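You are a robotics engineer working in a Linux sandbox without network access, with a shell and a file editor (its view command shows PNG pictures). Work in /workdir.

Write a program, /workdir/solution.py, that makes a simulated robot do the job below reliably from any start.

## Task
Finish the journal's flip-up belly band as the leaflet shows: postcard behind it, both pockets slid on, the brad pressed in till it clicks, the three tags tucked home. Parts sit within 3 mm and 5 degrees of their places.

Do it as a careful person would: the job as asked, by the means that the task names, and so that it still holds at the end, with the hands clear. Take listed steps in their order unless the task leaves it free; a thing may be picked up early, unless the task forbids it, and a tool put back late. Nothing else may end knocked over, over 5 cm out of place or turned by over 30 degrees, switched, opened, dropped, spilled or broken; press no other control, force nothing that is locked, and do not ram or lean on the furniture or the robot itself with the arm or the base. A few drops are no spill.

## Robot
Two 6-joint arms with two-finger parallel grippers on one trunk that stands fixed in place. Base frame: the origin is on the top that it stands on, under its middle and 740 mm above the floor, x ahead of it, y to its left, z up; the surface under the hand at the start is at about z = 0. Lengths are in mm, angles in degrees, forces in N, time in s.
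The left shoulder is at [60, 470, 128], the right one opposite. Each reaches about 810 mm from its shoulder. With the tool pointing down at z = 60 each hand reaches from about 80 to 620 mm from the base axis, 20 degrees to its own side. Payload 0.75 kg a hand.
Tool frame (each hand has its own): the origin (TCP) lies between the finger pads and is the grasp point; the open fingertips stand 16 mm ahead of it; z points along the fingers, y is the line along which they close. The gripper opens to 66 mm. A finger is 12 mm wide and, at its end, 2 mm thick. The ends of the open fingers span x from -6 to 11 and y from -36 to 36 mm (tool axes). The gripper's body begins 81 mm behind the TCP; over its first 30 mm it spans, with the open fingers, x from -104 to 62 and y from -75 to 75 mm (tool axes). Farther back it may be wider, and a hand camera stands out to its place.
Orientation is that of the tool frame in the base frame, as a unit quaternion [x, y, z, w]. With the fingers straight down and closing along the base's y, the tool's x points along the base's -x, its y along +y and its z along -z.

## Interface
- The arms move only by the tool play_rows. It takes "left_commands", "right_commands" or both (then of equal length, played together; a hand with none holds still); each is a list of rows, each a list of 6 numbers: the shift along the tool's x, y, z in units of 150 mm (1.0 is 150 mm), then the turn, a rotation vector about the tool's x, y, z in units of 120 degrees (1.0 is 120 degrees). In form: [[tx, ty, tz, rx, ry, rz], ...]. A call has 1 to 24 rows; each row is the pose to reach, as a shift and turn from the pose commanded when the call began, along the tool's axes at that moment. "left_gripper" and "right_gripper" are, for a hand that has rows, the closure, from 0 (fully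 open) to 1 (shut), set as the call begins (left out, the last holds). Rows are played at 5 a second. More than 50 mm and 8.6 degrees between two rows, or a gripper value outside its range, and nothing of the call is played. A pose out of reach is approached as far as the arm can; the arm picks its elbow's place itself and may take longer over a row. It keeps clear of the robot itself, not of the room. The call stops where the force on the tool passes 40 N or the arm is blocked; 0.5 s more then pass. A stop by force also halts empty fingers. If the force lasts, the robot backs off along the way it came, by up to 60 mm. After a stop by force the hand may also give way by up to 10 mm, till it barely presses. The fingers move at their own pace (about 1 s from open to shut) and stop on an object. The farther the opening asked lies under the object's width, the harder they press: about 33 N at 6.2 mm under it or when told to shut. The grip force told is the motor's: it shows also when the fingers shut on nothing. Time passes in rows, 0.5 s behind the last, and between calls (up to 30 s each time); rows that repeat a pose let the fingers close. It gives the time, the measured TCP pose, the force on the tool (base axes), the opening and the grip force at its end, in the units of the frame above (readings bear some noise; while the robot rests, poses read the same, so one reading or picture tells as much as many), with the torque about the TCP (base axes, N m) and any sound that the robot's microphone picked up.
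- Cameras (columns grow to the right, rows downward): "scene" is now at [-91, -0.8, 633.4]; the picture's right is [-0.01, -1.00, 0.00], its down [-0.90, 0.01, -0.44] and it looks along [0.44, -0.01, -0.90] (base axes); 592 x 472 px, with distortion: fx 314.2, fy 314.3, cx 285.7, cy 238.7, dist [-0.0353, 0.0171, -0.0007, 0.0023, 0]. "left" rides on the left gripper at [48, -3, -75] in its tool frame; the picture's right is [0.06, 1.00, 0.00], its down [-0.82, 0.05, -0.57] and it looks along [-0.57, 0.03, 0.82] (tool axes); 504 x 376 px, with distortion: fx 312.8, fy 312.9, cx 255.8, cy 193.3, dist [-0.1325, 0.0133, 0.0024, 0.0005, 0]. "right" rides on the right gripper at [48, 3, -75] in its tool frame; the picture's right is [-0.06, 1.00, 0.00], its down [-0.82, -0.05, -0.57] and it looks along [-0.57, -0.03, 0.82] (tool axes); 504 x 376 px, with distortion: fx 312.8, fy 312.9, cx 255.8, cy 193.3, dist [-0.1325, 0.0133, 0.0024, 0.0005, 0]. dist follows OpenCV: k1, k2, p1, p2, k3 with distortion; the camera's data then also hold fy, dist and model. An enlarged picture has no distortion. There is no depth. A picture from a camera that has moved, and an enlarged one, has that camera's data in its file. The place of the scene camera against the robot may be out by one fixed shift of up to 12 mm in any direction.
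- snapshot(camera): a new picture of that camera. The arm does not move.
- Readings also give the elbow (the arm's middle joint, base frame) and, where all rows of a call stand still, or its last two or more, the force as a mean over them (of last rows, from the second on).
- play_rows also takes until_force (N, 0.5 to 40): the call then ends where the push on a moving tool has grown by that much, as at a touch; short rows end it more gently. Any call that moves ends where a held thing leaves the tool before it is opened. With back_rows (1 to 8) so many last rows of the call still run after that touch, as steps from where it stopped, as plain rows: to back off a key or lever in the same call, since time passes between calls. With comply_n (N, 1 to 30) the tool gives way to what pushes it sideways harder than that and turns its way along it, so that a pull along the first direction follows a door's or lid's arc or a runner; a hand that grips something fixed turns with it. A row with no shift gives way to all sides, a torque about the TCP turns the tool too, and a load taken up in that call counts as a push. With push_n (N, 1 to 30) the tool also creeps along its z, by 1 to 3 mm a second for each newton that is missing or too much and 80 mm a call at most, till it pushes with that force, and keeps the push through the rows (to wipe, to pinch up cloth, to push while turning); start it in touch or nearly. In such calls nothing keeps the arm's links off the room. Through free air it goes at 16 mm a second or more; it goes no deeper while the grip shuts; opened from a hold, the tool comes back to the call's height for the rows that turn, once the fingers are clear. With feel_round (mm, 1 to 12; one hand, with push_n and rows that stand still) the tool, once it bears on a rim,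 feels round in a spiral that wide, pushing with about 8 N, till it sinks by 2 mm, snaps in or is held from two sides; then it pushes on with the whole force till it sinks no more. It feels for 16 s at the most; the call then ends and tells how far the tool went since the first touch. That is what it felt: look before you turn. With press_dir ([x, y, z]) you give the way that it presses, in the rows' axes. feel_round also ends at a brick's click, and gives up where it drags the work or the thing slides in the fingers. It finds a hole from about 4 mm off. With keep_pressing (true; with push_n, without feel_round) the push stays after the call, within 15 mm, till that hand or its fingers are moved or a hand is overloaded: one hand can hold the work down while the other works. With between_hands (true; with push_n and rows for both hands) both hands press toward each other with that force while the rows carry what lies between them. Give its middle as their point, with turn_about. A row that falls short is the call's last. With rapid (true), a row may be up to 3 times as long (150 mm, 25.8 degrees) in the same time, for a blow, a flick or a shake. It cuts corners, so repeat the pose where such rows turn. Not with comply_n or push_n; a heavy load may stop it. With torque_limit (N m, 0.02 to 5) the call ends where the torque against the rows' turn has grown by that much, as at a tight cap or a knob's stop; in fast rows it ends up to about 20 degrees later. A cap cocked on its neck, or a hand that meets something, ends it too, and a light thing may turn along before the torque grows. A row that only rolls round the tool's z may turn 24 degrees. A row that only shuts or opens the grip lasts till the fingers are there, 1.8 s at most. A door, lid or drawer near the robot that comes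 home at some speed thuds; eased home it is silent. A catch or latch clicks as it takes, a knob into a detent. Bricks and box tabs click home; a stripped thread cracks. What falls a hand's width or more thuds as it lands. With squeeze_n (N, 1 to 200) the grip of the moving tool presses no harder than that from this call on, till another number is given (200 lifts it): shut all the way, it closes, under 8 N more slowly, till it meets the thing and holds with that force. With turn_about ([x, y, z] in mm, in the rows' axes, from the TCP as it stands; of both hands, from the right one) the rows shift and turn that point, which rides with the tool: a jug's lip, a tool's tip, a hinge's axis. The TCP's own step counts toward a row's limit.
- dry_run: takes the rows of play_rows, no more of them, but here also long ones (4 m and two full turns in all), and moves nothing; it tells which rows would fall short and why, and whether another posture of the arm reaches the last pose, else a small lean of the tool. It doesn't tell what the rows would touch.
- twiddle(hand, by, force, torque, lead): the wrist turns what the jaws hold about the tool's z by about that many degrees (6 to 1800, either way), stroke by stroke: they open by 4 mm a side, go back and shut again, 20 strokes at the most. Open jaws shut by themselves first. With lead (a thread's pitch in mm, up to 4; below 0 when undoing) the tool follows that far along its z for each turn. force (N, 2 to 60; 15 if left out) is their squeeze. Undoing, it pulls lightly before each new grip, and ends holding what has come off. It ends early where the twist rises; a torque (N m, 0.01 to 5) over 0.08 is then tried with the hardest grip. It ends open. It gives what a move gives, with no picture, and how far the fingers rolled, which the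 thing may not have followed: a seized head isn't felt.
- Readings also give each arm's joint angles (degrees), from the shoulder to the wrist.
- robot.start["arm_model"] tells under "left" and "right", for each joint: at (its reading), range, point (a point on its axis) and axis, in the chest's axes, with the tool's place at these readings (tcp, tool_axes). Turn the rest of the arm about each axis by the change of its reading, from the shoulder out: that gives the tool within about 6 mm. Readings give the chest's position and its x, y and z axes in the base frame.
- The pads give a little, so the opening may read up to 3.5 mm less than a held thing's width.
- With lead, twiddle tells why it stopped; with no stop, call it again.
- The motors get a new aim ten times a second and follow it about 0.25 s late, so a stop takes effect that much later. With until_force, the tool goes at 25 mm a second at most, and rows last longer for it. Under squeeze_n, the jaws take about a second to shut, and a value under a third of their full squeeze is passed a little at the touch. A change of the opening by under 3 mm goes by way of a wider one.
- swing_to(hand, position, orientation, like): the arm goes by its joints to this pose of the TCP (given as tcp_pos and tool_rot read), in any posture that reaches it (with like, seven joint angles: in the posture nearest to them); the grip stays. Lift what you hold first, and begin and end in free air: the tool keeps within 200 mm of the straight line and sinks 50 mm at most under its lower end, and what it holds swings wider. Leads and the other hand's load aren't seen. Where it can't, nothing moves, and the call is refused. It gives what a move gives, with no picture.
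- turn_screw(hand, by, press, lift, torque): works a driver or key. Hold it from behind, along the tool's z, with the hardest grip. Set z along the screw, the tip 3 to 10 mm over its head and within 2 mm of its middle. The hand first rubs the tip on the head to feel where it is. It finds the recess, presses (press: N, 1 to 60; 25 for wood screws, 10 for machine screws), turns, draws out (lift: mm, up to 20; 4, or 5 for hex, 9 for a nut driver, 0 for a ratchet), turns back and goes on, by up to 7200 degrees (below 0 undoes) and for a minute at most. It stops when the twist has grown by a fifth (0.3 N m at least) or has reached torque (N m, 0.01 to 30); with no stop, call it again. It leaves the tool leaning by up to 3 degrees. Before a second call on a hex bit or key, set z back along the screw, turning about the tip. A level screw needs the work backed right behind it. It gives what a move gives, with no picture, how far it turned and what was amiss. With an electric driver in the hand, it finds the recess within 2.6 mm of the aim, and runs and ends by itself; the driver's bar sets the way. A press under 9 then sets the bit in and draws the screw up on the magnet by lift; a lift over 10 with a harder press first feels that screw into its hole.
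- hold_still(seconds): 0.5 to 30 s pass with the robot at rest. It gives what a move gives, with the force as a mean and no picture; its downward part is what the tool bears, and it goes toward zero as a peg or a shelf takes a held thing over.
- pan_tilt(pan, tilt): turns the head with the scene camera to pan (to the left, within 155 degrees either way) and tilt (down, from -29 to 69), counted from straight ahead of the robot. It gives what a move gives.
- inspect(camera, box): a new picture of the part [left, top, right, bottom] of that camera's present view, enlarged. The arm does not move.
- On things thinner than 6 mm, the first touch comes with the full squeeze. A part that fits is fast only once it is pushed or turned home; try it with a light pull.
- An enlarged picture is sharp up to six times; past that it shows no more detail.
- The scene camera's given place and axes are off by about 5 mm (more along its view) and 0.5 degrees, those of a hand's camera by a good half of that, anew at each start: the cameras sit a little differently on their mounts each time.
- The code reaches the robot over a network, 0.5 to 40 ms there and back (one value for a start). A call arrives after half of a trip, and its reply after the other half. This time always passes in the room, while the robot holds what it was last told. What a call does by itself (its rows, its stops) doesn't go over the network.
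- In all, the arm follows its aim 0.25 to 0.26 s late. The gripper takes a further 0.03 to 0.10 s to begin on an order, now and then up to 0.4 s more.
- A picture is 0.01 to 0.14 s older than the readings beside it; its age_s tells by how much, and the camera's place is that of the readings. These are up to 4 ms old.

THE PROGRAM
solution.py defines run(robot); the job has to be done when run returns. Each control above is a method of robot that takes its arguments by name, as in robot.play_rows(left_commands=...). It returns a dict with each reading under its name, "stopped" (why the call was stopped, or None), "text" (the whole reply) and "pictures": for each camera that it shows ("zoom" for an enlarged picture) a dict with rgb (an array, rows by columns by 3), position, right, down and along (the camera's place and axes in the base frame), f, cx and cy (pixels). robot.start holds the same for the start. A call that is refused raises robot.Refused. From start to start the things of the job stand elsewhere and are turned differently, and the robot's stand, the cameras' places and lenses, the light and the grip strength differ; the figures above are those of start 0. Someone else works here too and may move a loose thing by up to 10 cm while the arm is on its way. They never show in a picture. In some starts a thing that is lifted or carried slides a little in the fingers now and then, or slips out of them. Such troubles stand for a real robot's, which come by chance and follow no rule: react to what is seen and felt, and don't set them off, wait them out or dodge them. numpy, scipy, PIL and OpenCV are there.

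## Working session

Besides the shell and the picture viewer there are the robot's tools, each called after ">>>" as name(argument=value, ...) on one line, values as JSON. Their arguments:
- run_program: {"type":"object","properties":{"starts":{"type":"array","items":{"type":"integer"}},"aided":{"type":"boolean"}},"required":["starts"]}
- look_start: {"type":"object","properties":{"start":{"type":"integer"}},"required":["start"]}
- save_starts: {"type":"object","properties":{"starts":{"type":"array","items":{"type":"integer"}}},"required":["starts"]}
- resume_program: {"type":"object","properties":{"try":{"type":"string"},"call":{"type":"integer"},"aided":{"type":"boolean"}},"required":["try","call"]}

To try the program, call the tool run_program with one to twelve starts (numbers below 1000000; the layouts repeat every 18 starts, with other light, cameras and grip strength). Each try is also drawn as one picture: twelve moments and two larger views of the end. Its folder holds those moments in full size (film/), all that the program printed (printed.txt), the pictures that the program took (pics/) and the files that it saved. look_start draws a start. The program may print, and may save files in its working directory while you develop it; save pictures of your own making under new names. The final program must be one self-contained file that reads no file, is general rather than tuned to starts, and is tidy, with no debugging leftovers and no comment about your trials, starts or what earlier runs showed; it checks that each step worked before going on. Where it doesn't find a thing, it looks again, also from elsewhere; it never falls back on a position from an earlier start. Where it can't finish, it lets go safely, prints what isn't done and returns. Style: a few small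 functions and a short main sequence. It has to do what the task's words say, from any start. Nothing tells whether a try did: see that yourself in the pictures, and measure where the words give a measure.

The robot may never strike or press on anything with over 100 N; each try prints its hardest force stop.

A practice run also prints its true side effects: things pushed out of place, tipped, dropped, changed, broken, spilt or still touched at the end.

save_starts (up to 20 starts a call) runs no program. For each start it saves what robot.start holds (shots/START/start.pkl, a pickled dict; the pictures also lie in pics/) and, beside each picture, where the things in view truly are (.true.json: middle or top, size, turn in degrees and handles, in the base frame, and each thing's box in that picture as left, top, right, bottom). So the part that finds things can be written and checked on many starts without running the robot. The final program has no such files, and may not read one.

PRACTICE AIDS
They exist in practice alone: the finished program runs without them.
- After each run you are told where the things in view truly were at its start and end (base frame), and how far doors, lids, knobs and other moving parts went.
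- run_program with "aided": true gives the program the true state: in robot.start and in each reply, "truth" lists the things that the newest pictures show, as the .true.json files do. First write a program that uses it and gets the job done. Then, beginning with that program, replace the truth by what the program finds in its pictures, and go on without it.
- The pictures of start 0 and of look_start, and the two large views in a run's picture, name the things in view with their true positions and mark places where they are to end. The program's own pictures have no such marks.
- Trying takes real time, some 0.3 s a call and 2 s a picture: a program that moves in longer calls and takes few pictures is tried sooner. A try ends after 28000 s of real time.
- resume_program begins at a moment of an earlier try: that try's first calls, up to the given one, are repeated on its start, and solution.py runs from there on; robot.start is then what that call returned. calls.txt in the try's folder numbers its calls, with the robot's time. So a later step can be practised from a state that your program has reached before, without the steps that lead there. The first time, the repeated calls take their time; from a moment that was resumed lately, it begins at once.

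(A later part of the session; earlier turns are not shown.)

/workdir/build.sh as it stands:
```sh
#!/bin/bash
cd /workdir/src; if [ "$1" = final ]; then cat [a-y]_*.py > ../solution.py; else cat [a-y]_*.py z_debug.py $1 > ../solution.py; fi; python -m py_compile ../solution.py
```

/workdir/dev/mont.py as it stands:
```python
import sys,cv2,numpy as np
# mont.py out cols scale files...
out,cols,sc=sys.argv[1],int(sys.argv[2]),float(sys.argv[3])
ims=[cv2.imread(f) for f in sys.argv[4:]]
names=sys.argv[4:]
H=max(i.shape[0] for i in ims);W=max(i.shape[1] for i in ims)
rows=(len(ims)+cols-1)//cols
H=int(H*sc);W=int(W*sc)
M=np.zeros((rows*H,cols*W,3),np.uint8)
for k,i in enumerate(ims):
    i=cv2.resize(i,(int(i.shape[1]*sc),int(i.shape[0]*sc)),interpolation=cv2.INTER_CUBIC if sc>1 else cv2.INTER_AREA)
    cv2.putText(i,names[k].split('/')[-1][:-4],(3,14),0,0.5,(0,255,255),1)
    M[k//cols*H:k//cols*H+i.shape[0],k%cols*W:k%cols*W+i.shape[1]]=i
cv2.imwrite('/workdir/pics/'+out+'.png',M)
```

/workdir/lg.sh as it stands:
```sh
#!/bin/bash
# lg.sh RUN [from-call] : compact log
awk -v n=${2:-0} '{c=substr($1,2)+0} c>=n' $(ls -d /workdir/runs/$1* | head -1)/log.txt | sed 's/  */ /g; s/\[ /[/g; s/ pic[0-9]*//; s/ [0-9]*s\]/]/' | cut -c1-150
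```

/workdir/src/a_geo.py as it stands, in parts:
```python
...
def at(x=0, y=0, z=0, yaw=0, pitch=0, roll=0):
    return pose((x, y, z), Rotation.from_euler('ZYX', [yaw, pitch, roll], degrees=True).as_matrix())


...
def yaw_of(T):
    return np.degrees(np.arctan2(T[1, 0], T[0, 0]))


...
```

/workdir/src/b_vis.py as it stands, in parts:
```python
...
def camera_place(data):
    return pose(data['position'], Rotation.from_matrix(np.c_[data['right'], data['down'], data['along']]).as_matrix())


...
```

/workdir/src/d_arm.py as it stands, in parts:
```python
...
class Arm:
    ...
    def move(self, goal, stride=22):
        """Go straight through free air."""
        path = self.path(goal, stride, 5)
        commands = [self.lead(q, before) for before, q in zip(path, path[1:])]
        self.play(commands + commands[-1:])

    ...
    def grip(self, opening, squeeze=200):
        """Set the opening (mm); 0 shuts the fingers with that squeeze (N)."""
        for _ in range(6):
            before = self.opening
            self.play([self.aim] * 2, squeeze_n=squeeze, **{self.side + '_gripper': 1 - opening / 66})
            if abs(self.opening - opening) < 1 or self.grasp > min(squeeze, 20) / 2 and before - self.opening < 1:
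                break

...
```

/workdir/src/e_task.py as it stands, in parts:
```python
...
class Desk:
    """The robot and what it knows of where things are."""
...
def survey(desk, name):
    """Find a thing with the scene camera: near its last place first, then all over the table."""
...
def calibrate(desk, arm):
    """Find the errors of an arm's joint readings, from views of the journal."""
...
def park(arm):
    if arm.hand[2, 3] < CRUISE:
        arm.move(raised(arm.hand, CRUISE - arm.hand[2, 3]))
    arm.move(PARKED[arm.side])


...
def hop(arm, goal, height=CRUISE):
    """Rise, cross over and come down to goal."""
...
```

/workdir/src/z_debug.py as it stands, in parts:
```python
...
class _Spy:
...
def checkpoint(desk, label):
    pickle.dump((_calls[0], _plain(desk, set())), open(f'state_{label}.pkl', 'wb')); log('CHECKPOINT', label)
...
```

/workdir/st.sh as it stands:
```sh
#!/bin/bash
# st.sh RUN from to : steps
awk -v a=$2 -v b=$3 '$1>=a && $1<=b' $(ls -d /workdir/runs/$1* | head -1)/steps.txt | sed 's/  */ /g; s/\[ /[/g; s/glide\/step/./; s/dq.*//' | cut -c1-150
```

```bash
cd /workdir; ./lg.sh 028_start1 | cut -c1-120; ./st.sh 028_start1 0 33 | cut -c1-90; echo; ./lg.sh 028_start16 | cut -c1-120; ./st.sh 028_start16 0 20 | cut -c1-90
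```

```text
[8] fit0 survey journal sup 0.91 at [239.1 71.5 -1.1 -90.9 0.3 -0.6] d [1.7 1.5 -1.1 0.3 0.6 1.1]
[12] fit1 calibrate_eye sup 0.88 at [168.8 134.1 151.7 -45.8 -0.6 0.2] d [-0.9 -0.2 0.9 0. -0. -0. ]
[12] fit2 calibrate_eye sup 0.88 at [168.8 134.1 151.7 -45.8 -0.6 0.2] d [-0. 0. 0. 0. -0. -0.]
[13] fit3 sight_journal sup 0.81 at [248.1 57.5 3.2 -93.2 0.3 2.1] d [0.8 2.4 3.2 0.1 -2.1 1.7]
[13] fit4 sight_journal sup 0.81 at [248.1 57.5 3.2 -93.2 0.3 2.1] d [-0. 0. 0. -0. 0. -0.]
[19] fit5 sight_journal sup 0.59 at [240.8 71.3 1.3 -91.1 -1.7 -0.3] d [1.7 -0.1 1.3 -1.7 0.3 -0.2]
[19] fit6 sight_journal sup 0.60 at [241. 71.4 1.4 -91.1 -1.7 -0.3] d [0.1 0.1 0.1 0. 0. -0. ]
[19] fit7 sight_journal sup 0.47 at [242. 80.8 -4.6 -89.7 1.8 0.4] d [2.9 -15.1 -4.6 1.8 -0.3 -2.9]
[19] fit8 sight_journal sup 0.47 at [242.1 80.6 -4.4 -89.7 1.9 0.5] d [0. -0.2 0.1 0.1 -0.1 0. ]
[19] fit9 sight_journal sup 0.60 at [234.1 75.2 -3.5 -91. 0.2 -3.8] d [-5. -12.5 -3.5 0.1 3.8 -4.2]
[19] fit10 sight_journal sup 0.60 at [234.2 75.3 -3.4 -91.1 0.2 -3.8] d [0.1 0. 0.1 0. 0. -0. ]
[19] fit11 sight_journal sup 0.59 at [234.3 67.5 2.8 -90.9 -3.8 -3.7] d [-4.8 -4. 2.8 -3.9 3.6 -4.2]
[19] fit12 sight_journal sup 0.60 at [234.4 67.6 2.9 -91. -3.8 -3.8] d [0.1 0.1 0.1 0. 0. -0.1]
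[19] fit13 sight_journal sup 0.60 at [240.9 63.9 7.9 -91.1 -5.7 -0.2] d [9.9 8.7 7.9 -5.7 0.7 7.8]
[19] fit14 sight_journal sup 0.60 at [241. 63.9 7.9 -91.1 -5.7 -0.2] d [0.1 0.1 0.1 0. 0. -0.1]
[19] fit15 sight_journal sup 0.59 at [247.4 67.6 6.6 -91.3 -3.7 3.2] d [8.3 4.3 6.6 -3.9 -2.9 7.7]
[19] fit16 sight_journal sup 0.61 at [247.4 67.6 6.7 -91.3 -3.6 3.2] d [0.1 0.1 0.1 0. 0. -0.1]
[19] fit17 sight_journal sup 0.58 at [247.6 75.2 0.3 -91.1 0.3 3.1] d [8.4 -4.4 0.3 0.2 -3.1 3.7]
[19] fit18 sight_journal sup 0.60 at [247.6 75.2 0.3 -91.2 0.4 3.1] d [0.1 0. 0.1 0. 0. -0. ]
[22] true open journal [245.0, 131.0, 14.0] -91.0 0 [0.0, 28.0]
[22] true belly band [361.0, 70.0, 132.0] 97.3
[22] fit19 sight_journal sup 0.32 at [237. 105.7 0.9 -91. -0.2 0.1] d [-2.2 1.6 0.9 -0.2 -0.1 -0.1]
[22] fit20 sight_journal sup 0.30 at [236.5 105.9 1.9 -91. -0.3 -0.3] d [-0.5 0.2 1. -0. 0.4 -0. ]
[22] fit21 sight_journal sup 0.25 at [235.4 101.1 4.5 -91.5 0.6 -0.5] d [-3.7 -3. 4.5 0.6 0.5 3.3]
[22] fit22 sight_journal sup 0.25 at [235.4 101.1 4.4 -91.5 0.6 -0.4] d [0.1 0. -0.1 0. -0. 0. ]
[22] fit23 sight_journal sup 0.43 at [203.2 17.5 -0.5 -91.2 1.6 2.9] d [4.8 -5.1 -0.5 1.3 -3. 7.6]
[22] fit24 sight_journal sup 0.43 at [203.1 17.5 -0.1 -91.2 1.6 2.8] d [-0.1 -0. 0.3 0. 0.2 0. ]
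[22] fit25 sight_journal sup 0.20 at [205.5 100.2 13.1 -86.4 0.9 -2.6] d [-9.2 -3.8 13.1 0.8 2.6 0.5]
[22] fit26 sight_journal sup 0.20 at [205.6 100.3 13.2 -86.4 0.9 -2.7] d [0.1 0. 0.1 -0.1 0.1 -0. ]
[22] fit27 sight_journal sup 0.85 at [237.7 127.8 0.3 -91. -4.2 0.4] d [-1.4 7.4 0.3 -4.3 -0.3 -0.1]
[22] fit28 sight_journal sup 0.85 at [237.7 127.8 0.3 -91. -4.2 0.4] d [0. 0. 0. -0. -0. -0.]
[27] fit29 calibrate_eye sup 1.00 at [167.4 8.6 150.6 44.2 -0.3 -0.3] d [-1.9 -4.3 -0. -0. -0. 0. ]
[27] fit30 calibrate_eye sup 1.00 at [167.4 8.6 150.6 44.2 -0.3 -0.3] d [0. -0. -0. -0. -0. 0.]
[28] fit31 sight_journal sup 0.44 at [279.5 13.7 1.2 -89.7 -0.7 -2.7] d [-8.5 -8.9 1.2 -0.9 2.7 -6.8]
[28] fit32 sight_journal sup 0.46 at [279.5 13.7 1.2 -89.7 -0.7 -2.6] d [-0. -0. -0. 0. -0.1 -0. ]
[28] fit33 sight_journal sup 0.68 at [229.7 23.8 3.6 -89.3 3.7 -4.3] d [-1.3 1.3 3.6 3.5 4.4 -2.3]
[28] fit34 sight_journal sup 0.68 at [229.7 23.8 3.6 -89.3 3.7 -4.3] d [-0. 0. 0. 0. 0. 0.]
[28] fit35 sight_journal sup 0.68 at [220.7 18.8 -0.1 -89.3 1.7 -7.7] d [-2.1 -3.8 -0.1 1.5 7.8 -2.4]
[28] fit36 sight_journal sup 0.68 at [220.7 18.8 -0.1 -89.4 1.7 -7.8] d [-0. 0. -0. 0. 0. -0.]
[28] fit37 sight_journal sup 0.40 at [245.1 121.6 1.3 -93. -3.8 -1.5] d [-10.4 1.3 1.3 -3.6 1.9 5.9]
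[28] fit38 sight_journal sup 0.40 at [245.1 121.7 1.3 -92.9 -3.7 -1.4] d [0.1 0. -0. 0.1 -0.1 0. ]
[28] fit39 sight_journal sup 0.94 at [228.5 123.7 -6.8 -89.5 -3.1 -3.5] d [5.7 3.4 -6.8 -2.9 3.6 5.3]
[28] fit40 sight_journal sup 0.95 at [228.5 123.7 -6.9 -89.5 -3.1 -3.4] d [0. -0. -0. -0. -0. 0.]
[31] fit41 sight_journal sup 0.89 at [240.7 70.9 -0.6 -90.9 -0.2 0.7] d [-6.6 -0.6 -0.6 -0.2 -0.7 -0. ]
[31] fit42 sight_journal sup 0.90 at [240.7 70.9 -0.6 -90.9 -0.2 0.8] d [-0. 0. 0. -0. -0. -0.]
[34] fit43 sight_journal sup 0.93 at [237.7 73. -0.3 -90.9 0.6 -0.4] d [-1.4 1.6 -0.3 0.5 0.4 -4. ]
[34] fit44 sight_journal sup 0.94 at [237.7 73. -0.3 -90.9 0.6 -0.4] d [-0. 0. 0. 0. 0. -0.]
[35] CHECKPOINT get_ready
1 l get_ready/move at [256.4 48.5 202.7 0.1 0.1 0.2] w 66.1 g 0 F [3.3 -7.7 3.6]
2 l park/move at [190.4 401.1 248.6 -29.9 -0.4 -0.5] w 66.1 g 0 F [3.2 -1.7 2.6]
3 r get_ready/move at [211.7 -284.3 269.5 0.2 0.4 -0.3] w 65.8 g 0 F [2.2 3.1 1.8]
4 r park/move at [190.6 -429.2 249.4 29.8 -0.1 0.3] w 65.8 g 0 F [2. 1.2 2.8]
9 l calibrate/move at [169.5 134.8 151.2 -45.6 -0.6 0.2] w 66.1 g 0 F [-0.7 3.7 -1.5]
10 l . at [169.7 134.3 150.8 -45.8 -0.6 0.2] w 66.1 g 0 F [-1.5 3.8 -1.6] err [-0.3 1.8 0.
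14 l calibrate/move at [210.6 162.8 112. -91. -15.1 0.5] w 66.1 g 0 F [1.4 -4.2 0.7]
15 l . at [211.2 162.2 112.1 -91.1 -15.3 0.6] w 66.1 g 0 F [-2. 1.2 -0.8] err [0.7 0.3 2.1
16 l . at [211.2 162.5 112.1 -91.1 -15.3 0.5] w 66.1 g 0 F [-1.2 2.2 -0.7] err [0.7 0.6 2.
17 l . at [211.3 162.4 112.2 -91.1 -15.3 0.5] w 66.1 g 0 F [-0.9 2.5 0.1] err [0.8 0.5 2.2
18 l . at [210. 162. 111. -90.6 -15.2 -0.1] w 66.1 g 0 F [-1.9 3. -1.1] err [-0.5 0.1 1. ]
20 l calibrate/move at [140.1 133.2 89.8 -0.8 -0.5 0. ] w 66.1 g 0 F [-0.6 4.8 -0.5]
21 l . at [140.5 132.7 90.6 -0.8 -0.5 0. ] w 66.1 g 0 F [-1.4 4.3 -1.8] err [0.5 -0.3 0.6]
23 l park/move at [189.5 398.6 246.8 -30.2 0.3 -0.9] w 66.1 g 0 F [-0.2 -0.9 -2.3]
24 r calibrate/move at [169.6 11.2 149.2 44.1 -0.1 -0.5] w 65.8 g 0 F [-2.2 -5.7 -1.6]
25 r . at [169.3 12.9 150.6 44.2 -0.3 -0.3] w 65.8 g 0 F [-0.6 -0.8 -0.5] err [1. 0.4 0.6]
29 r calibrate/move at [209.1 -18.8 109.6 89. -14.5 -0.4] w 65.8 g 0 F [1.2 1.5 2.3]
30 r . at [209.4 -19.2 108.9 89. -14.5 -0.4] w 65.8 g 0 F [1.3 2.7 -0.9] err [1.6 -1.2 -1.
32 r calibrate/move at [139.4 12.1 89.8 -0.6 -0.3 -0.3] w 65.8 g 0 F [-1.2 -6.8 -1.2]
33 r . at [139.3 12.4 89. -0.9 -0.2 -0.3] w 65.8 g 0 F [1.5 8.6 1. ] err [1.1 -0.6 -1. ] 

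[8] fit0 survey journal sup 0.92 at [231.9 75.6 5.8 -106. -0.2 -0.2] d [-5.5 -2.6 5.8 -0.1 0.3 -2. ]
[14] fit1 calibrate_eye sup 1.00 at [178.9 155.3 158. -61. -0.1 0.1] d [-2.2 1.7 7.1 0. -0. -0. ]
[14] fit2 calibrate_eye sup 1.00 at [178.9 155.3 158. -61. -0.1 0.1] d [-0. 0. 0. 0. -0. -0.]
[15] fit3 sight_journal sup 0.84 at [227.2 82.3 -2. -108. 1.4 -0.4] d [-4.7 -1.4 -2. 1.5 -0.1 -2. ]
[15] fit4 sight_journal sup 0.83 at [227.2 82.3 -2. -108. 1.4 -0.3] d [-0. -0. -0. -0. -0. 0.]
[19] fit5 sight_journal sup 0.92 at [231.8 76.5 -0.8 -106.1 0.1 0.3] d [-0.1 0.9 -0.8 0. -0.3 -0.1]
[19] fit6 sight_journal sup 0.92 at [231.8 76.5 -0.8 -106.1 0.1 0.3] d [-0. -0. -0. -0. -0. 0.]
[22] fit7 sight_journal sup 0.89 at [231.4 74.5 0.5 -106. -0.3 0.1] d [-0.5 -1. 0.5 -0.4 0. 0. ]
[22] fit8 sight_journal sup 0.89 at [231.4 74.5 0.5 -106. -0.4 0.1] d [-0. 0. 0. -0. 0. -0.]
[29] fit9 calibrate_eye sup 1.00 at [153.1 36.7 147. 28.9 -0.4 -0.9] d [4.2 0.1 -2. 0. 0. -0. ]
[29] fit10 calibrate_eye sup 1.00 at [153.1 36.7 147. 28.9 -0.4 -0.9] d [0. -0. -0. 0. 0. -0.]
[30] fit11 sight_journal sup 0.96 at [220.2 79.5 -2.3 -103.8 -0. -0.6] d [4.6 -4.3 -2.3 0.1 0.6 2.2]
[30] fit12 sight_journal sup 0.96 at [220.2 79.5 -2.3 -103.8 -0. -0.6] d [0. 0. -0. -0. -0. 0.]
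[33] fit13 sight_journal sup 0.93 at [233.2 75.4 0.7 -106.1 0.2 0.1] d [1.3 -8.4 0.7 0.1 -0.2 -0.1]
[33] fit14 sight_journal sup 0.93 at [233.2 75.4 0.7 -106.1 0.2 0.1] d [-0. -0. 0. 0. -0. -0.]
[39] true open journal [261.0, 138.0, 14.0] -106.0 0 [0.0, 28.0]
[39] true belly band [432.0, 27.0, 80.0] 150.0
[39] fit15 sight_journal sup 0.39 at [229.6 23.6 1. -106.7 -0.8 0.8] d [5.8 -3. 1. -1. -0.5 -0.6]
[39] fit16 sight_journal sup 0.39 at [229.9 23.9 1.2 -106.4 -1. 0.7] d [0.3 0.3 0.2 -0.2 0.1 0.3]
[39] fit17 sight_journal sup 0.40 at [233.5 28.3 -1. -106.8 2.7 -1.2] d [1.6 1.7 -1. 3. 0.4 -0.7]
[39] fit18 sight_journal sup 0.42 at [233.7 28.5 -0.8 -106.6 2.6 -1.2] d [0.2 0.2 0.1 -0.1 0. 0.2]
[39] fit19 sight_journal sup 0.28 at [200.4 33.4 -2.5 -107.2 1.8 2.8] d [1.1 6.7 -2.5 0.8 -3.2 2.7]
[39] fit20 sight_journal sup 0.27 at [200.5 33.4 -2.6 -107.2 1.8 2.8] d [0. -0. -0.1 0. -0. 0. ]
[39] fit21 sight_journal sup 0.29 at [202.5 28.7 -4.5 -106.1 -0.3 4.2] d [-5. 2. -4.5 -1.5 -3.9 -0.1]
[39] fit22 sight_journal sup 0.28 at [202.3 28.6 -3.7 -106.2 -0.8 4.1] d [-0.2 -0.1 0.7 -0.4 0.2 -0.1]
[39] fit23 sight_journal sup 0.26 at [204.9 25.6 -3.5 -106.9 -0.8 4.1] d [-2.6 -1.1 -3.5 -1.9 -3.7 -0.9]
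[39] fit24 sight_journal sup 0.25 at [204.6 25.5 -2.6 -106.9 -1.2 4.1] d [-0.2 -0.1 0.8 -0.4 0.2 0. ]
[39] fit25 sight_journal sup 0.22 at [185.9 37.4 -4.6 -106. 3.4 6.9] d [2.8 2.6 -4.6 1.3 -7.6 -0.1]
[39] fit26 sight_journal sup 0.22 at [185.5 37.6 -4.9 -105.8 3.6 7.4] d [-0.3 0.2 -0.3 0. -0.6 0.1]
[39] fit27 sight_journal sup 0.33 at [237.2 25.4 3.4 -106.8 1.2 0. ] d [5.2 -1.3 3.4 1.1 -0.4 -0.7]
[39] fit28 sight_journal sup 0.33 at [237.1 25.5 3.4 -106.7 1.1 -0.1] d [-0. 0.1 0. -0.1 0.1 0. ]
[40] CHECKPOINT get_ready
1 l get_ready/move at [256.6 55.5 203.5 -0. -0.1 0.2] w 66.2 g 0 F [3.4 -5.6 2.8]
2 l park/move at [190.4 401.7 249.7 -29.8 -0.7 -0.5] w 66.2 g 0 F [1.6 -1.1 1. ]
3 r get_ready/move at [328.1 -411.2 249.5 -0.1 0.4 -0.2] w 66.1 g 0 F [2.4 0.6 0.1]
4 r park/move at [190.8 -429.4 248. 30. -0.2 -0.2] w 66.1 g 0 F [3.6 0.7 1.6]
9 l calibrate/move at [180.7 155. 151.5 -61.1 -0.2 0.1] w 66.2 g 0 F [-1.3 3.9 -2.3]
10 l . at [180.7 154.7 151.7 -61. -0.3 0.1] w 66.2 g 0 F [-1.3 2.8 -0.4] err [-0.5 2.1 1.7
11 l . at [180.9 154.3 151.8 -61. -0.4 0. ] w 66.2 g 0 F [-1.3 3. 0. ] err [-0.3 1.7 1.8] 
12 l . at [181.1 153.6 150.9 -61. -0.1 0.1] w 66.2 g 0 F [-0.9 4.5 -2.7] err [-0.1 1.1 0.9
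16 l calibrate/move at [228.4 169.6 112.4 -106.2 -15.5 0.5] w 66.2 g 0 F [0.8 -0.8 1.6]
17 l . at [228.4 169.6 112. -106.2 -15.4 0.4] w 66.2 g 0 F [-1.2 1. 1. ] err [0.4 -0.7 2. 
18 l . at [227.8 170.5 110.8 -106. -15.2 0. ] w 66.2 g 0 F [-1.3 2.5 -0.9] err [-0.1 0.1 0
20 l calibrate/move at [151.8 161.1 89.6 -15.8 -0.3 0.1] w 66.2 g 0 F [-0.4 2.5 -0.7]
```

View /workdir/runs/028_start16/film.png

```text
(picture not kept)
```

```bash
cd /workdir; cat > src/x1.py <<'EOF'

def shove(desk, arm, direction, distance):
    start = desk.where['journal'] @ at(yaw=direction) @ at(-142, 0, 14)
    arm.grip(66)
    hop(arm, start, 100)
    arm.move(start @ at(18 + distance), stride=4)
    arm.move(arm.hand @ at(-12))
    park(arm)

def run(robot):
    robot = _Spy(robot); desk = Desk(robot)
    tr = {t['name']: t for t in robot.start['truth']}
    for arm in (desk.left, desk.right):
        arm.move(at(-90) @ arm.hand); park(arm)
    desk.robot.pan_tilt(pan=0, tilt=58)
    desk.outlook = camera_place(desk.robot.snapshot(camera='scene')['pictures']['scene'])
    J = survey(desk, 'journal'); desk.where['journal'] = at(*J[:2, 3], 0, yaw_of(J)); desk.outlook = desk.where['journal'] @ inv(J) @ desk.outlook
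    for arm in (desk.left, desk.right):
        for _ in range(3):
            J = desk.where['journal']; arm.offset, arm.shift = np.zeros(6), np.zeros(3)
            calibrate(desk, arm); park(arm)
            if norm((survey(desk, 'journal') - J)[:2, 3]) < 5: break
    checkpoint(desk, 'ready')
    if desk.where['journal'][1, 3] > 115: shove(desk, desk.left, 0, 62)
    else: shove(desk, desk.right, 180, 70)
    survey(desk, 'journal')
EOF
./build.sh x1.py
```

```text
(no output)
```

>>> run_program(starts=[0,1], aided=true)

```text
start 0: the program ran to its end; ended at 76 s after 50 calls; force stops 0; side effects: none; picture: runs/029_start0/film.png
truly, at the start (base frame, mm): open journal middle [281.0, 88.0, 14.0], turned -102.0 degrees; fern postcard middle [219.0, -160.0, 20.0], turned -95.0 degrees; rose pocket middle [383.0, -143.0, 20.0], turned -95.0 degrees; blue pocket middle [303.0, -136.0, 20.0], turned -95.0 degrees; kraft button tag middle [388.0, -249.0, 20.0], turned -95.0 degrees; striped button tag middle [330.0, -244.0, 20.0], turned -95.0 degrees; dotted button tag middle [273.0, -239.0, 20.0], turned -95.0 degrees; brass brad middle [200.0, -258.0, 20.0], turned -95.0 degrees; belly band middle [382.0, 5.0, 132.0], turned to 97.0 degrees (shut 0.0, open 150.0); belly band leaflet middle [571.0, 194.0, 133.0], turned -93.0 degrees; ephemera board middle [298.0, -196.0, 10.0], turned -95.0 degrees
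truly, at the end (base frame, mm): open journal middle [297.0, 154.0, 14.0], turned -102.0 degrees; fern postcard middle [219.0, -160.0, 20.0], turned -95.0 degrees; rose pocket middle [383.0, -143.0, 20.0], turned -95.0 degrees; blue pocket middle [303.0, -136.0, 20.0], turned -95.0 degrees; kraft button tag middle [388.0, -249.0, 20.0], turned -95.0 degrees; striped button tag middle [330.0, -244.0, 20.0], turned -95.0 degrees; dotted button tag middle [273.0, -239.0, 20.0], turned -95.0 degrees; brass brad middle [200.0, -258.0, 20.0], turned -95.0 degrees; pink toddler t-shirt middle [338.0, 555.0, 23.0]; ephemera board middle [298.0, -196.0, 10.0], turned -95.0 degrees; belly band middle [419.0, 66.0, 127.0], turned to 108.6 degrees (shut 0.0, open 150.0)
truly, parts that move: belly band turns from 0 (shut) to 150 (open) degrees: 97 at the start, 97 to 108.6 on the way, 108.6 at the end

start 1: the program ran to its end; ended at 75 s after 48 calls; force stops 0; side effects: none; picture: runs/029_start1/film.png
truly, at the start (base frame, mm): open journal middle [245.0, 65.0, 14.0], turned -91.0 degrees; fern postcard middle [168.0, -175.0, 20.0], turned -90.0 degrees; rose pocket middle [330.0, -145.0, 20.0], turned -90.0 degrees; blue pocket middle [250.0, -145.0, 20.0], turned -90.0 degrees; kraft button tag middle [344.0, -250.0, 20.0], turned -90.0 degrees; striped button tag middle [286.0, -250.0, 20.0], turned -90.0 degrees; dotted button tag middle [228.0, -250.0, 20.0], turned -90.0 degrees; brass brad middle [157.0, -275.0, 20.0], turned -90.0 degrees; belly band middle [361.0, 4.0, 132.0], turned to 97.0 degrees (shut 0.0, open 150.0); belly band leaflet middle [507.0, 172.0, 133.0], turned -91.0 degrees; ephemera board middle [250.0, -205.0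, 10.0], turned -90.0 degrees
truly, at the end (base frame, mm): open journal middle [250.0, 130.0, 14.0], turned -91.0 degrees; fern postcard middle [168.0, -175.0, 20.0], turned -90.0 degrees; rose pocket middle [330.0, -145.0, 20.0], turned -90.0 degrees; blue pocket middle [250.0, -145.0, 20.0], turned -90.0 degrees; kraft button tag middle [344.0, -250.0, 20.0], turned -90.0 degrees; striped button tag middle [286.0, -250.0, 20.0], turned -90.0 degrees; dotted button tag middle [228.0, -250.0, 20.0], turned -90.0 degrees; brass brad middle [157.0, -275.0, 20.0], turned -90.0 degrees; pink toddler t-shirt middle [288.0, 556.0, 23.0]; ephemera board middle [250.0, -205.0, 10.0], turned -90.0 degrees; belly band middle [384.0, 67.0, 128.0], turned to 107.5 degrees (shut 0.0, open 150.0); belly band leaflet middle [507.0, 172.0, 133.0], turned -91.0 degrees
truly, parts that move: belly band turns from 0 (shut) to 150 (open) degrees: 97 at the start, 97 to 107.5 on the way, 107.5 at the end
```

```bash
cd /workdir; python dev/mont.py a 5 0.72 $(for k in 0 1 2; do for s in 1 3 7 9 16; do echo runs/028_start$s/b$k.png; done; done)
```

```text
(no output)
```

View /workdir/pics/a.png

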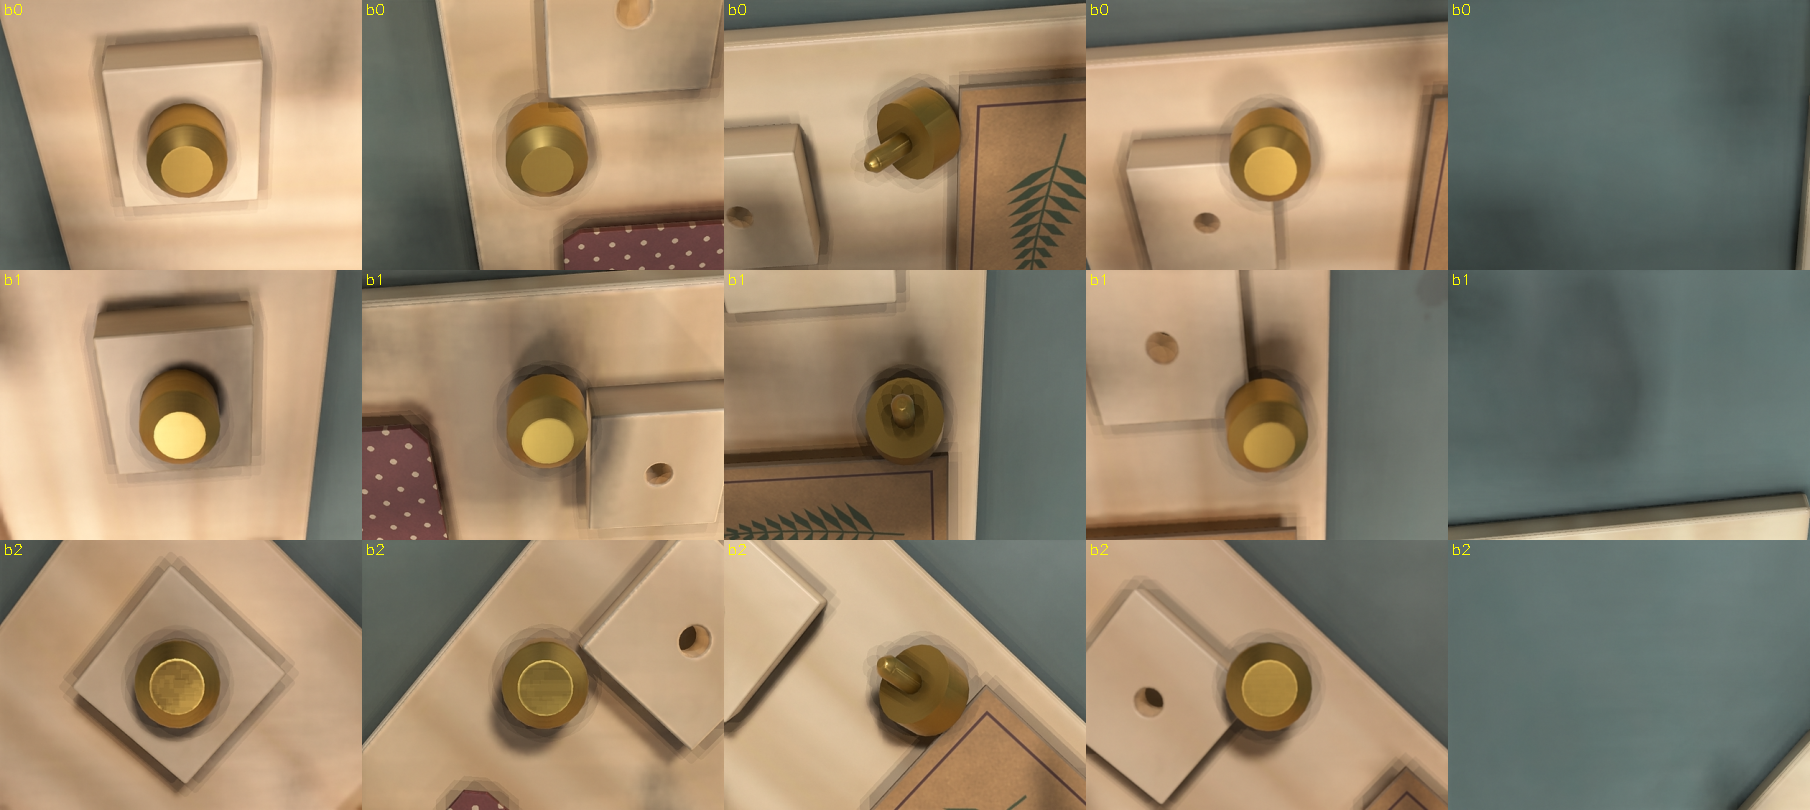

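```bash
cd /workdir; ls; ls src dev; cat build.sh resume.sh lg.sh st.sh; wc -l src/*
```

```text
__pycache__
build.sh
dev
lg.sh
pics
resume.sh
runs
shots
solution.py
src
st.sh
start0
surv
dev:
c1.py
c2.py
c3.py
carm.py
e1.py
e2.py
e3.py
e4.py
e5.py
e6.py
e7.py
e8.py
err.pkl
grid.py
kin.py
leafmap.png
lib0.py
lib1.py
m1.py
map.png
mont.py
p1.py
p2.py
plot.py
reach.py
show.py
sub.py
t.py
t1.py
t2.py
t3.py
t4.py
t5.py
vis0.py

src:
a_geo.py
b_vis.py
c_shapes.py
d_arm.py
e_task.py
f_steps.py
x1.py
z_debug.py
#!/bin/bash
cd /workdir/src; if [ "$1" = final ]; then cat [a-y]_*.py > ../solution.py; else cat [a-y]_*.py z_debug.py $1 > ../solution.py; fi; python -m py_compile ../solution.py
#!/bin/bash
# resume.sh RUN LABEL extra.py : solution.py that goes on (go_on(desk) in extra.py) from that checkpoint
cd /workdir; ./build.sh $3
python - "$1" "$2" <<'PY'
import sys,glob,base64,pickle
f=glob.glob(f'/workdir/runs/{sys.argv[1]}*/state_{sys.argv[2]}.pkl')[0]; b=open(f,'rb').read()
open('/workdir/solution.py','a').write(f"\n_STATE = {base64.b64encode(b)!r}\n"); print(f.split('/')[3], 'call', pickle.loads(b)[0])
PY
#!/bin/bash
# lg.sh RUN [from-call] : compact log
awk -v n=${2:-0} '{c=substr($1,2)+0} c>=n' $(ls -d /workdir/runs/$1* | head -1)/log.txt | sed 's/  */ /g; s/\[ /[/g; s/ pic[0-9]*//; s/ [0-9]*s\]/]/' | cut -c1-150
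#!/bin/bash
# st.sh RUN from to : steps
awk -v a=$2 -v b=$3 '$1>=a && $1<=b' $(ls -d /workdir/runs/$1* | head -1)/steps.txt | sed 's/  */ /g; s/\[ /[/g; s/glide\/step/./; s/dq.*//' | cut -c1-150
   53 src/a_geo.py
  143 src/b_vis.py
   77 src/c_shapes.py
  130 src/d_arm.py
  193 src/e_task.py
  122 src/f_steps.py
   26 src/x1.py
   90 src/z_debug.py
  834 total
```

```bash
cd /workdir; cat src/a_geo.py src/b_vis.py
```

```text
import copy

import cv2
import numpy as np
from numpy.linalg import inv, norm
from scipy.optimize import least_squares
from scipy.spatial.transform import Rotation


class Trouble(Exception):
    """A step has not worked; the message says how."""


# ---------------------------------------------------------------- poses (4 x 4, mm)

def pose(p=(0, 0, 0), R=np.eye(3)):
    T = np.eye(4)
    T[:3, :3], T[:3, 3] = R, p
    return T


def rot(vector):
    return Rotation.from_rotvec(vector).as_matrix()


def at(x=0, y=0, z=0, yaw=0, pitch=0, roll=0):
    return pose((x, y, z), Rotation.from_euler('ZYX', [yaw, pitch, roll], degrees=True).as_matrix())


def apply(T, points):
    return np.asarray(points) @ T[:3, :3].T + T[:3, 3]


def twist(A, B):
    """The shift and the turn (rad), in the outer axes, that take pose A to pose B."""
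    return np.r_[B[:3, 3] - A[:3, 3], Rotation.from_matrix(B[:3, :3] @ A[:3, :3].T).as_rotvec()]


def moved(T, by):
    return pose(T[:3, 3] + by[:3], rot(by[3:]) @ T[:3, :3])


def yaw_of(T):
    return np.degrees(np.arctan2(T[1, 0], T[0, 0]))


def tilt_of(T):
    return np.degrees(np.arccos(np.clip(T[2, 2], -1, 1)))


def spread(xy, z, tilt, yaw):
    """Covariance of a pose from its standard deviations in mm and degrees."""
    return np.diag(np.r_[xy, xy, z, np.radians([tilt, tilt, yaw])] ** 2)


# ---------------------------------------------------------------- seeing

class Camera:
    """One of the robot's cameras."""

    def __init__(self, robot, name):
        self.robot, self.name, self.lens = robot, name, robot.start['pictures'][name]

    def picture(self, place, points, margin):
        """An enlarged picture of these points and a margin (mm) round them, the camera being at place."""
        d = apply(inv(place), np.atleast_2d(points))
        d[:, 2] = np.maximum(d[:, 2], 30)
        rays = np.clip(d[:, :2] / d[:, 2:], -1, 1)
        pixels = self.lens['f'] * rays * (1 + self.lens['dist'][0] * (rays ** 2).sum(1, keepdims=True))
        size = np.array(self.lens['rgb'].shape[1::-1])
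        pad = self.lens['f'] * margin / np.median(d[:, 2])
        low, high = (np.clip(p + [self.lens['cx'], self.lens['cy']], 0, size)
                     for p in (pixels.min(0) - pad, pixels.max(0) + pad))
        half = size / 2 * np.clip(((high - low) / size).max(), 1 / 6, 1)
        middle = np.clip((low + high) / 2, half, size - half)
        reply = self.robot.inspect(camera=self.name, box=np.r_[middle - half, middle + half].tolist())
        return Picture(reply['pictures']['zoom'], place)


def camera_place(data):
    return pose(data['position'], Rotation.from_matrix(np.c_[data['right'], data['down'], data['along']]).as_matrix())


class Picture:
    """An undistorted picture, kept as log colours so that light and colour cast cancel at edges."""

    def __init__(self, data, camera):
        self.log = np.log(cv2.GaussianBlur(data['rgb'].astype(np.float32), (0, 0), 0.6) + 12)
        self.f, self.centre, self.camera = data['f'], np.array([data['cx'], data['cy']]), camera

    def pixels(self, points):
        d = apply(inv(self.camera), points)
        return self.centre + self.f * d[..., :2] / np.maximum(d[..., 2:], 1)

    def sample(self, pixels):
        flat = pixels.reshape(len(pixels), -1, 2).astype(np.float32)
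        colours = cv2.remap(self.log, flat, None, cv2.INTER_LINEAR, borderValue=(np.nan,) * 3)
        return colours.reshape(*pixels.shape[:-1], 3)

    def without(self, *bodies):
        """The same picture with the convex hulls of these sets of points blanked."""
        other = copy.copy(self)
        other.log = self.log.copy()
        for points in bodies:
            hull = cv2.convexHull(np.int32(np.clip(self.pixels(points), -9999, 9999)))
            cv2.fillConvexPoly(other.log, hull, (np.nan,) * 3)
            cv2.polylines(other.log, [hull], True, (np.nan,) * 3, 4)
        return other


def silhouette(shape, T, eye):
    """The ends of a shape's edge pieces as seen from eye: the lower edge where a side face shows."""
    a, b, up = apply(T, shape[:, :3]), apply(T, shape[:, 3:6]), T[:3, 2]
    facing = (np.cross(b - a, up) * (eye - a)).sum(1) > 0
    drop = np.outer((facing == (up @ (eye - T[:3, 3]) > 0)) * shape[:, 6], up)
    return a - drop, b - drop


def search(picture, shape, T, reach, turn):
    """Slide and turn a shape in its plane, by up to reach (mm) and turn (degrees); best pose and score."""
    size = norm(shape[:, :2], axis=1).max()
    cell, top, eye = max(size / 20, reach / 200), T[2, 3] + np.median(shape[:, 2]), picture.camera[:3, 3]
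    shifts, margin = int(reach / cell) + 1, int((size + 20) / cell)
    n = 2 * (shifts + margin) + 1
    line = (np.arange(3 * n) - 3 * n // 2) * cell / 3
    x, y = np.meshgrid(T[0, 3] + line, T[1, 3] + line)
    plan = cv2.resize(picture.sample(picture.pixels(np.dstack([x, y, 0 * x + top]))), (n, n),
                      interpolation=cv2.INTER_AREA)
    slopes = {}
    for key in set(map(tuple, shape[:, 7:])):
        gy, gx = np.nan_to_num(np.gradient(cv2.GaussianBlur(plan @ np.float32(key), (3, 3), 0.5)))
        slopes[key] = np.array([gx, gy]) / (np.hypot(gx, gy) + 0.04)
    best, pieces = (-1, T), shape[::len(shape) // 70 + 1]
    for yaw in np.arange(-turn, turn + 1, 4):
        U = moved(T, np.r_[0, 0, 0, 0, 0, np.radians(yaw)])
        a, b = (eye + (p - eye) * (top - eye[2]) / (p[:, 2:] - eye[2]) for p in silhouette(pieces, U, eye))
        cells = np.clip(np.round(((a + b) / 2 - T[:3, 3]) / cell), -margin, margin).astype(int) + margin
        along = np.float32((b - a) / norm(b - a, axis=1, keepdims=True))
        score = 0
        for (i, j, _), (dx, dy, _), key in zip(cells, along, pieces[:, 7:]):
            gx, gy = slopes[tuple(key)][:, j:j + 2 * shifts + 1, i:i + 2 * shifts + 1]
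            score = score + dx * gy - dy * gx
        j, i = np.unravel_index(score.argmax(), score.shape)
        if score[j, i] / len(pieces) > best[0]:
            best = score[j, i] / len(pieces), at((i - shifts) * cell, (j - shifts) * cell) @ U
    return best[::-1]


def find_edges(picture, shape, T, reach):
    """For each edge piece in view: its middle, the plane through the camera in which the picture
    shows its edge (normal and offset), how clear that edge is, and the size of a pixel there."""
    eye, axes = picture.camera[:3, 3], picture.camera[:3, :3]
    a, b = silhouette(shape, T, eye)
    pa, pb = picture.pixels(a), picture.pixels(b)
    shown = np.isfinite(picture.sample(np.stack([pa, pb], axis=1))).all((1, 2))
    if not shown.any():
        return np.zeros((0, 9))
    middle, pa, pb, key = (a + b)[shown] / 2, pa[shown], pb[shown], shape[shown, 7:]
    out = (pb - pa)[:, ::-1] * [-1, 1] / norm(pb - pa, axis=1, keepdims=True)
    out *= np.sign(T[:3, 2] @ (eye - T[:3, 3]))
    pixel = (middle - eye) @ axes[:, 2] / picture.f
    radius = np.clip(reach / pixel, 1.5, 60)
    k = np.arange(-radius.max() - 2, radius.max() + 2, 0.5)
    strip = pa[:, None] + np.linspace(0, 1, 7)[:, None] * (pb - pa)[:, None]
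    profile = np.median(picture.sample(strip[:, :, None] + k[:, None] * out[:, None, None]), axis=1)
    step, k = np.nan_to_num(profile[:, :-4] - profile[:, 4:]), k[2:-2]
    strength = np.maximum((step * key[:, None]).sum(2), 0)
    near = np.maximum(1 - 0.6 * (k / radius[:, None]) ** 2, 0) * (abs(k) <= radius[:, None])
    peaks = (strength[:, 1:-1] >= np.maximum(strength[:, :-2], strength[:, 2:])) * (strength * near)[:, 1:-1]
    i = peaks.argmax(1) + 1
    left, peak, right = (strength[np.arange(len(i)), i + d] for d in (-1, 0, 1))
    offset = k[i] + 0.25 * np.clip((right - left) / (2 * peak - left - right + 1e-6), -1, 1)
    found = (pa + pb) / 2 + offset[:, None] * out - picture.centre
    normal = np.c_[out, -(found * out).sum(1) / picture.f] @ axes.T
    return np.c_[middle, normal, normal @ eye, np.clip(peaks.max(1) / 0.06, 0, 1) ** 2, pixel]


def fit(pictures, shape, T, doubt, reach):
    """Fit a shape's pose to the edges in pictures, from pose T with covariance doubt.
    Returns the pose, the share of the edges in view that bear it out, and its new covariance."""
    start, firmness = T, inv(doubt)
    for r in np.geomspace(reach, min(reach, 0.5), 5):
        edges = np.vstack([find_edges(p, shape, T, r) for p in pictures])
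        if len(edges) < 6:
            return start, 0, doubt
        points, normal, offset, clear, pixel = apply(inv(T), edges[:, :3]), edges[:, 3:6], *edges[:, 6:].T
        noise = np.hypot(0.08, 0.4 * pixel)
        for slack in np.geomspace(0.7, 0.25, 5) * r:
            arms = points @ T[:3, :3].T
            miss = offset - ((arms + T[:3, 3]) * normal).sum(1)
            J = np.c_[normal, np.cross(arms, normal)]
            width = np.hypot(slack, 2 * noise)
            weight = clear / (1 + (miss / width) ** 2) ** 2 / (0.5 * width) ** 2
            information = firmness + J.T @ (weight[:, None] * J)
            T = moved(T, np.linalg.solve(information, J.T @ (weight * miss) + firmness @ twist(T, start)))
    return T, np.mean(clear * (abs(miss) < width)), inv(information)
```

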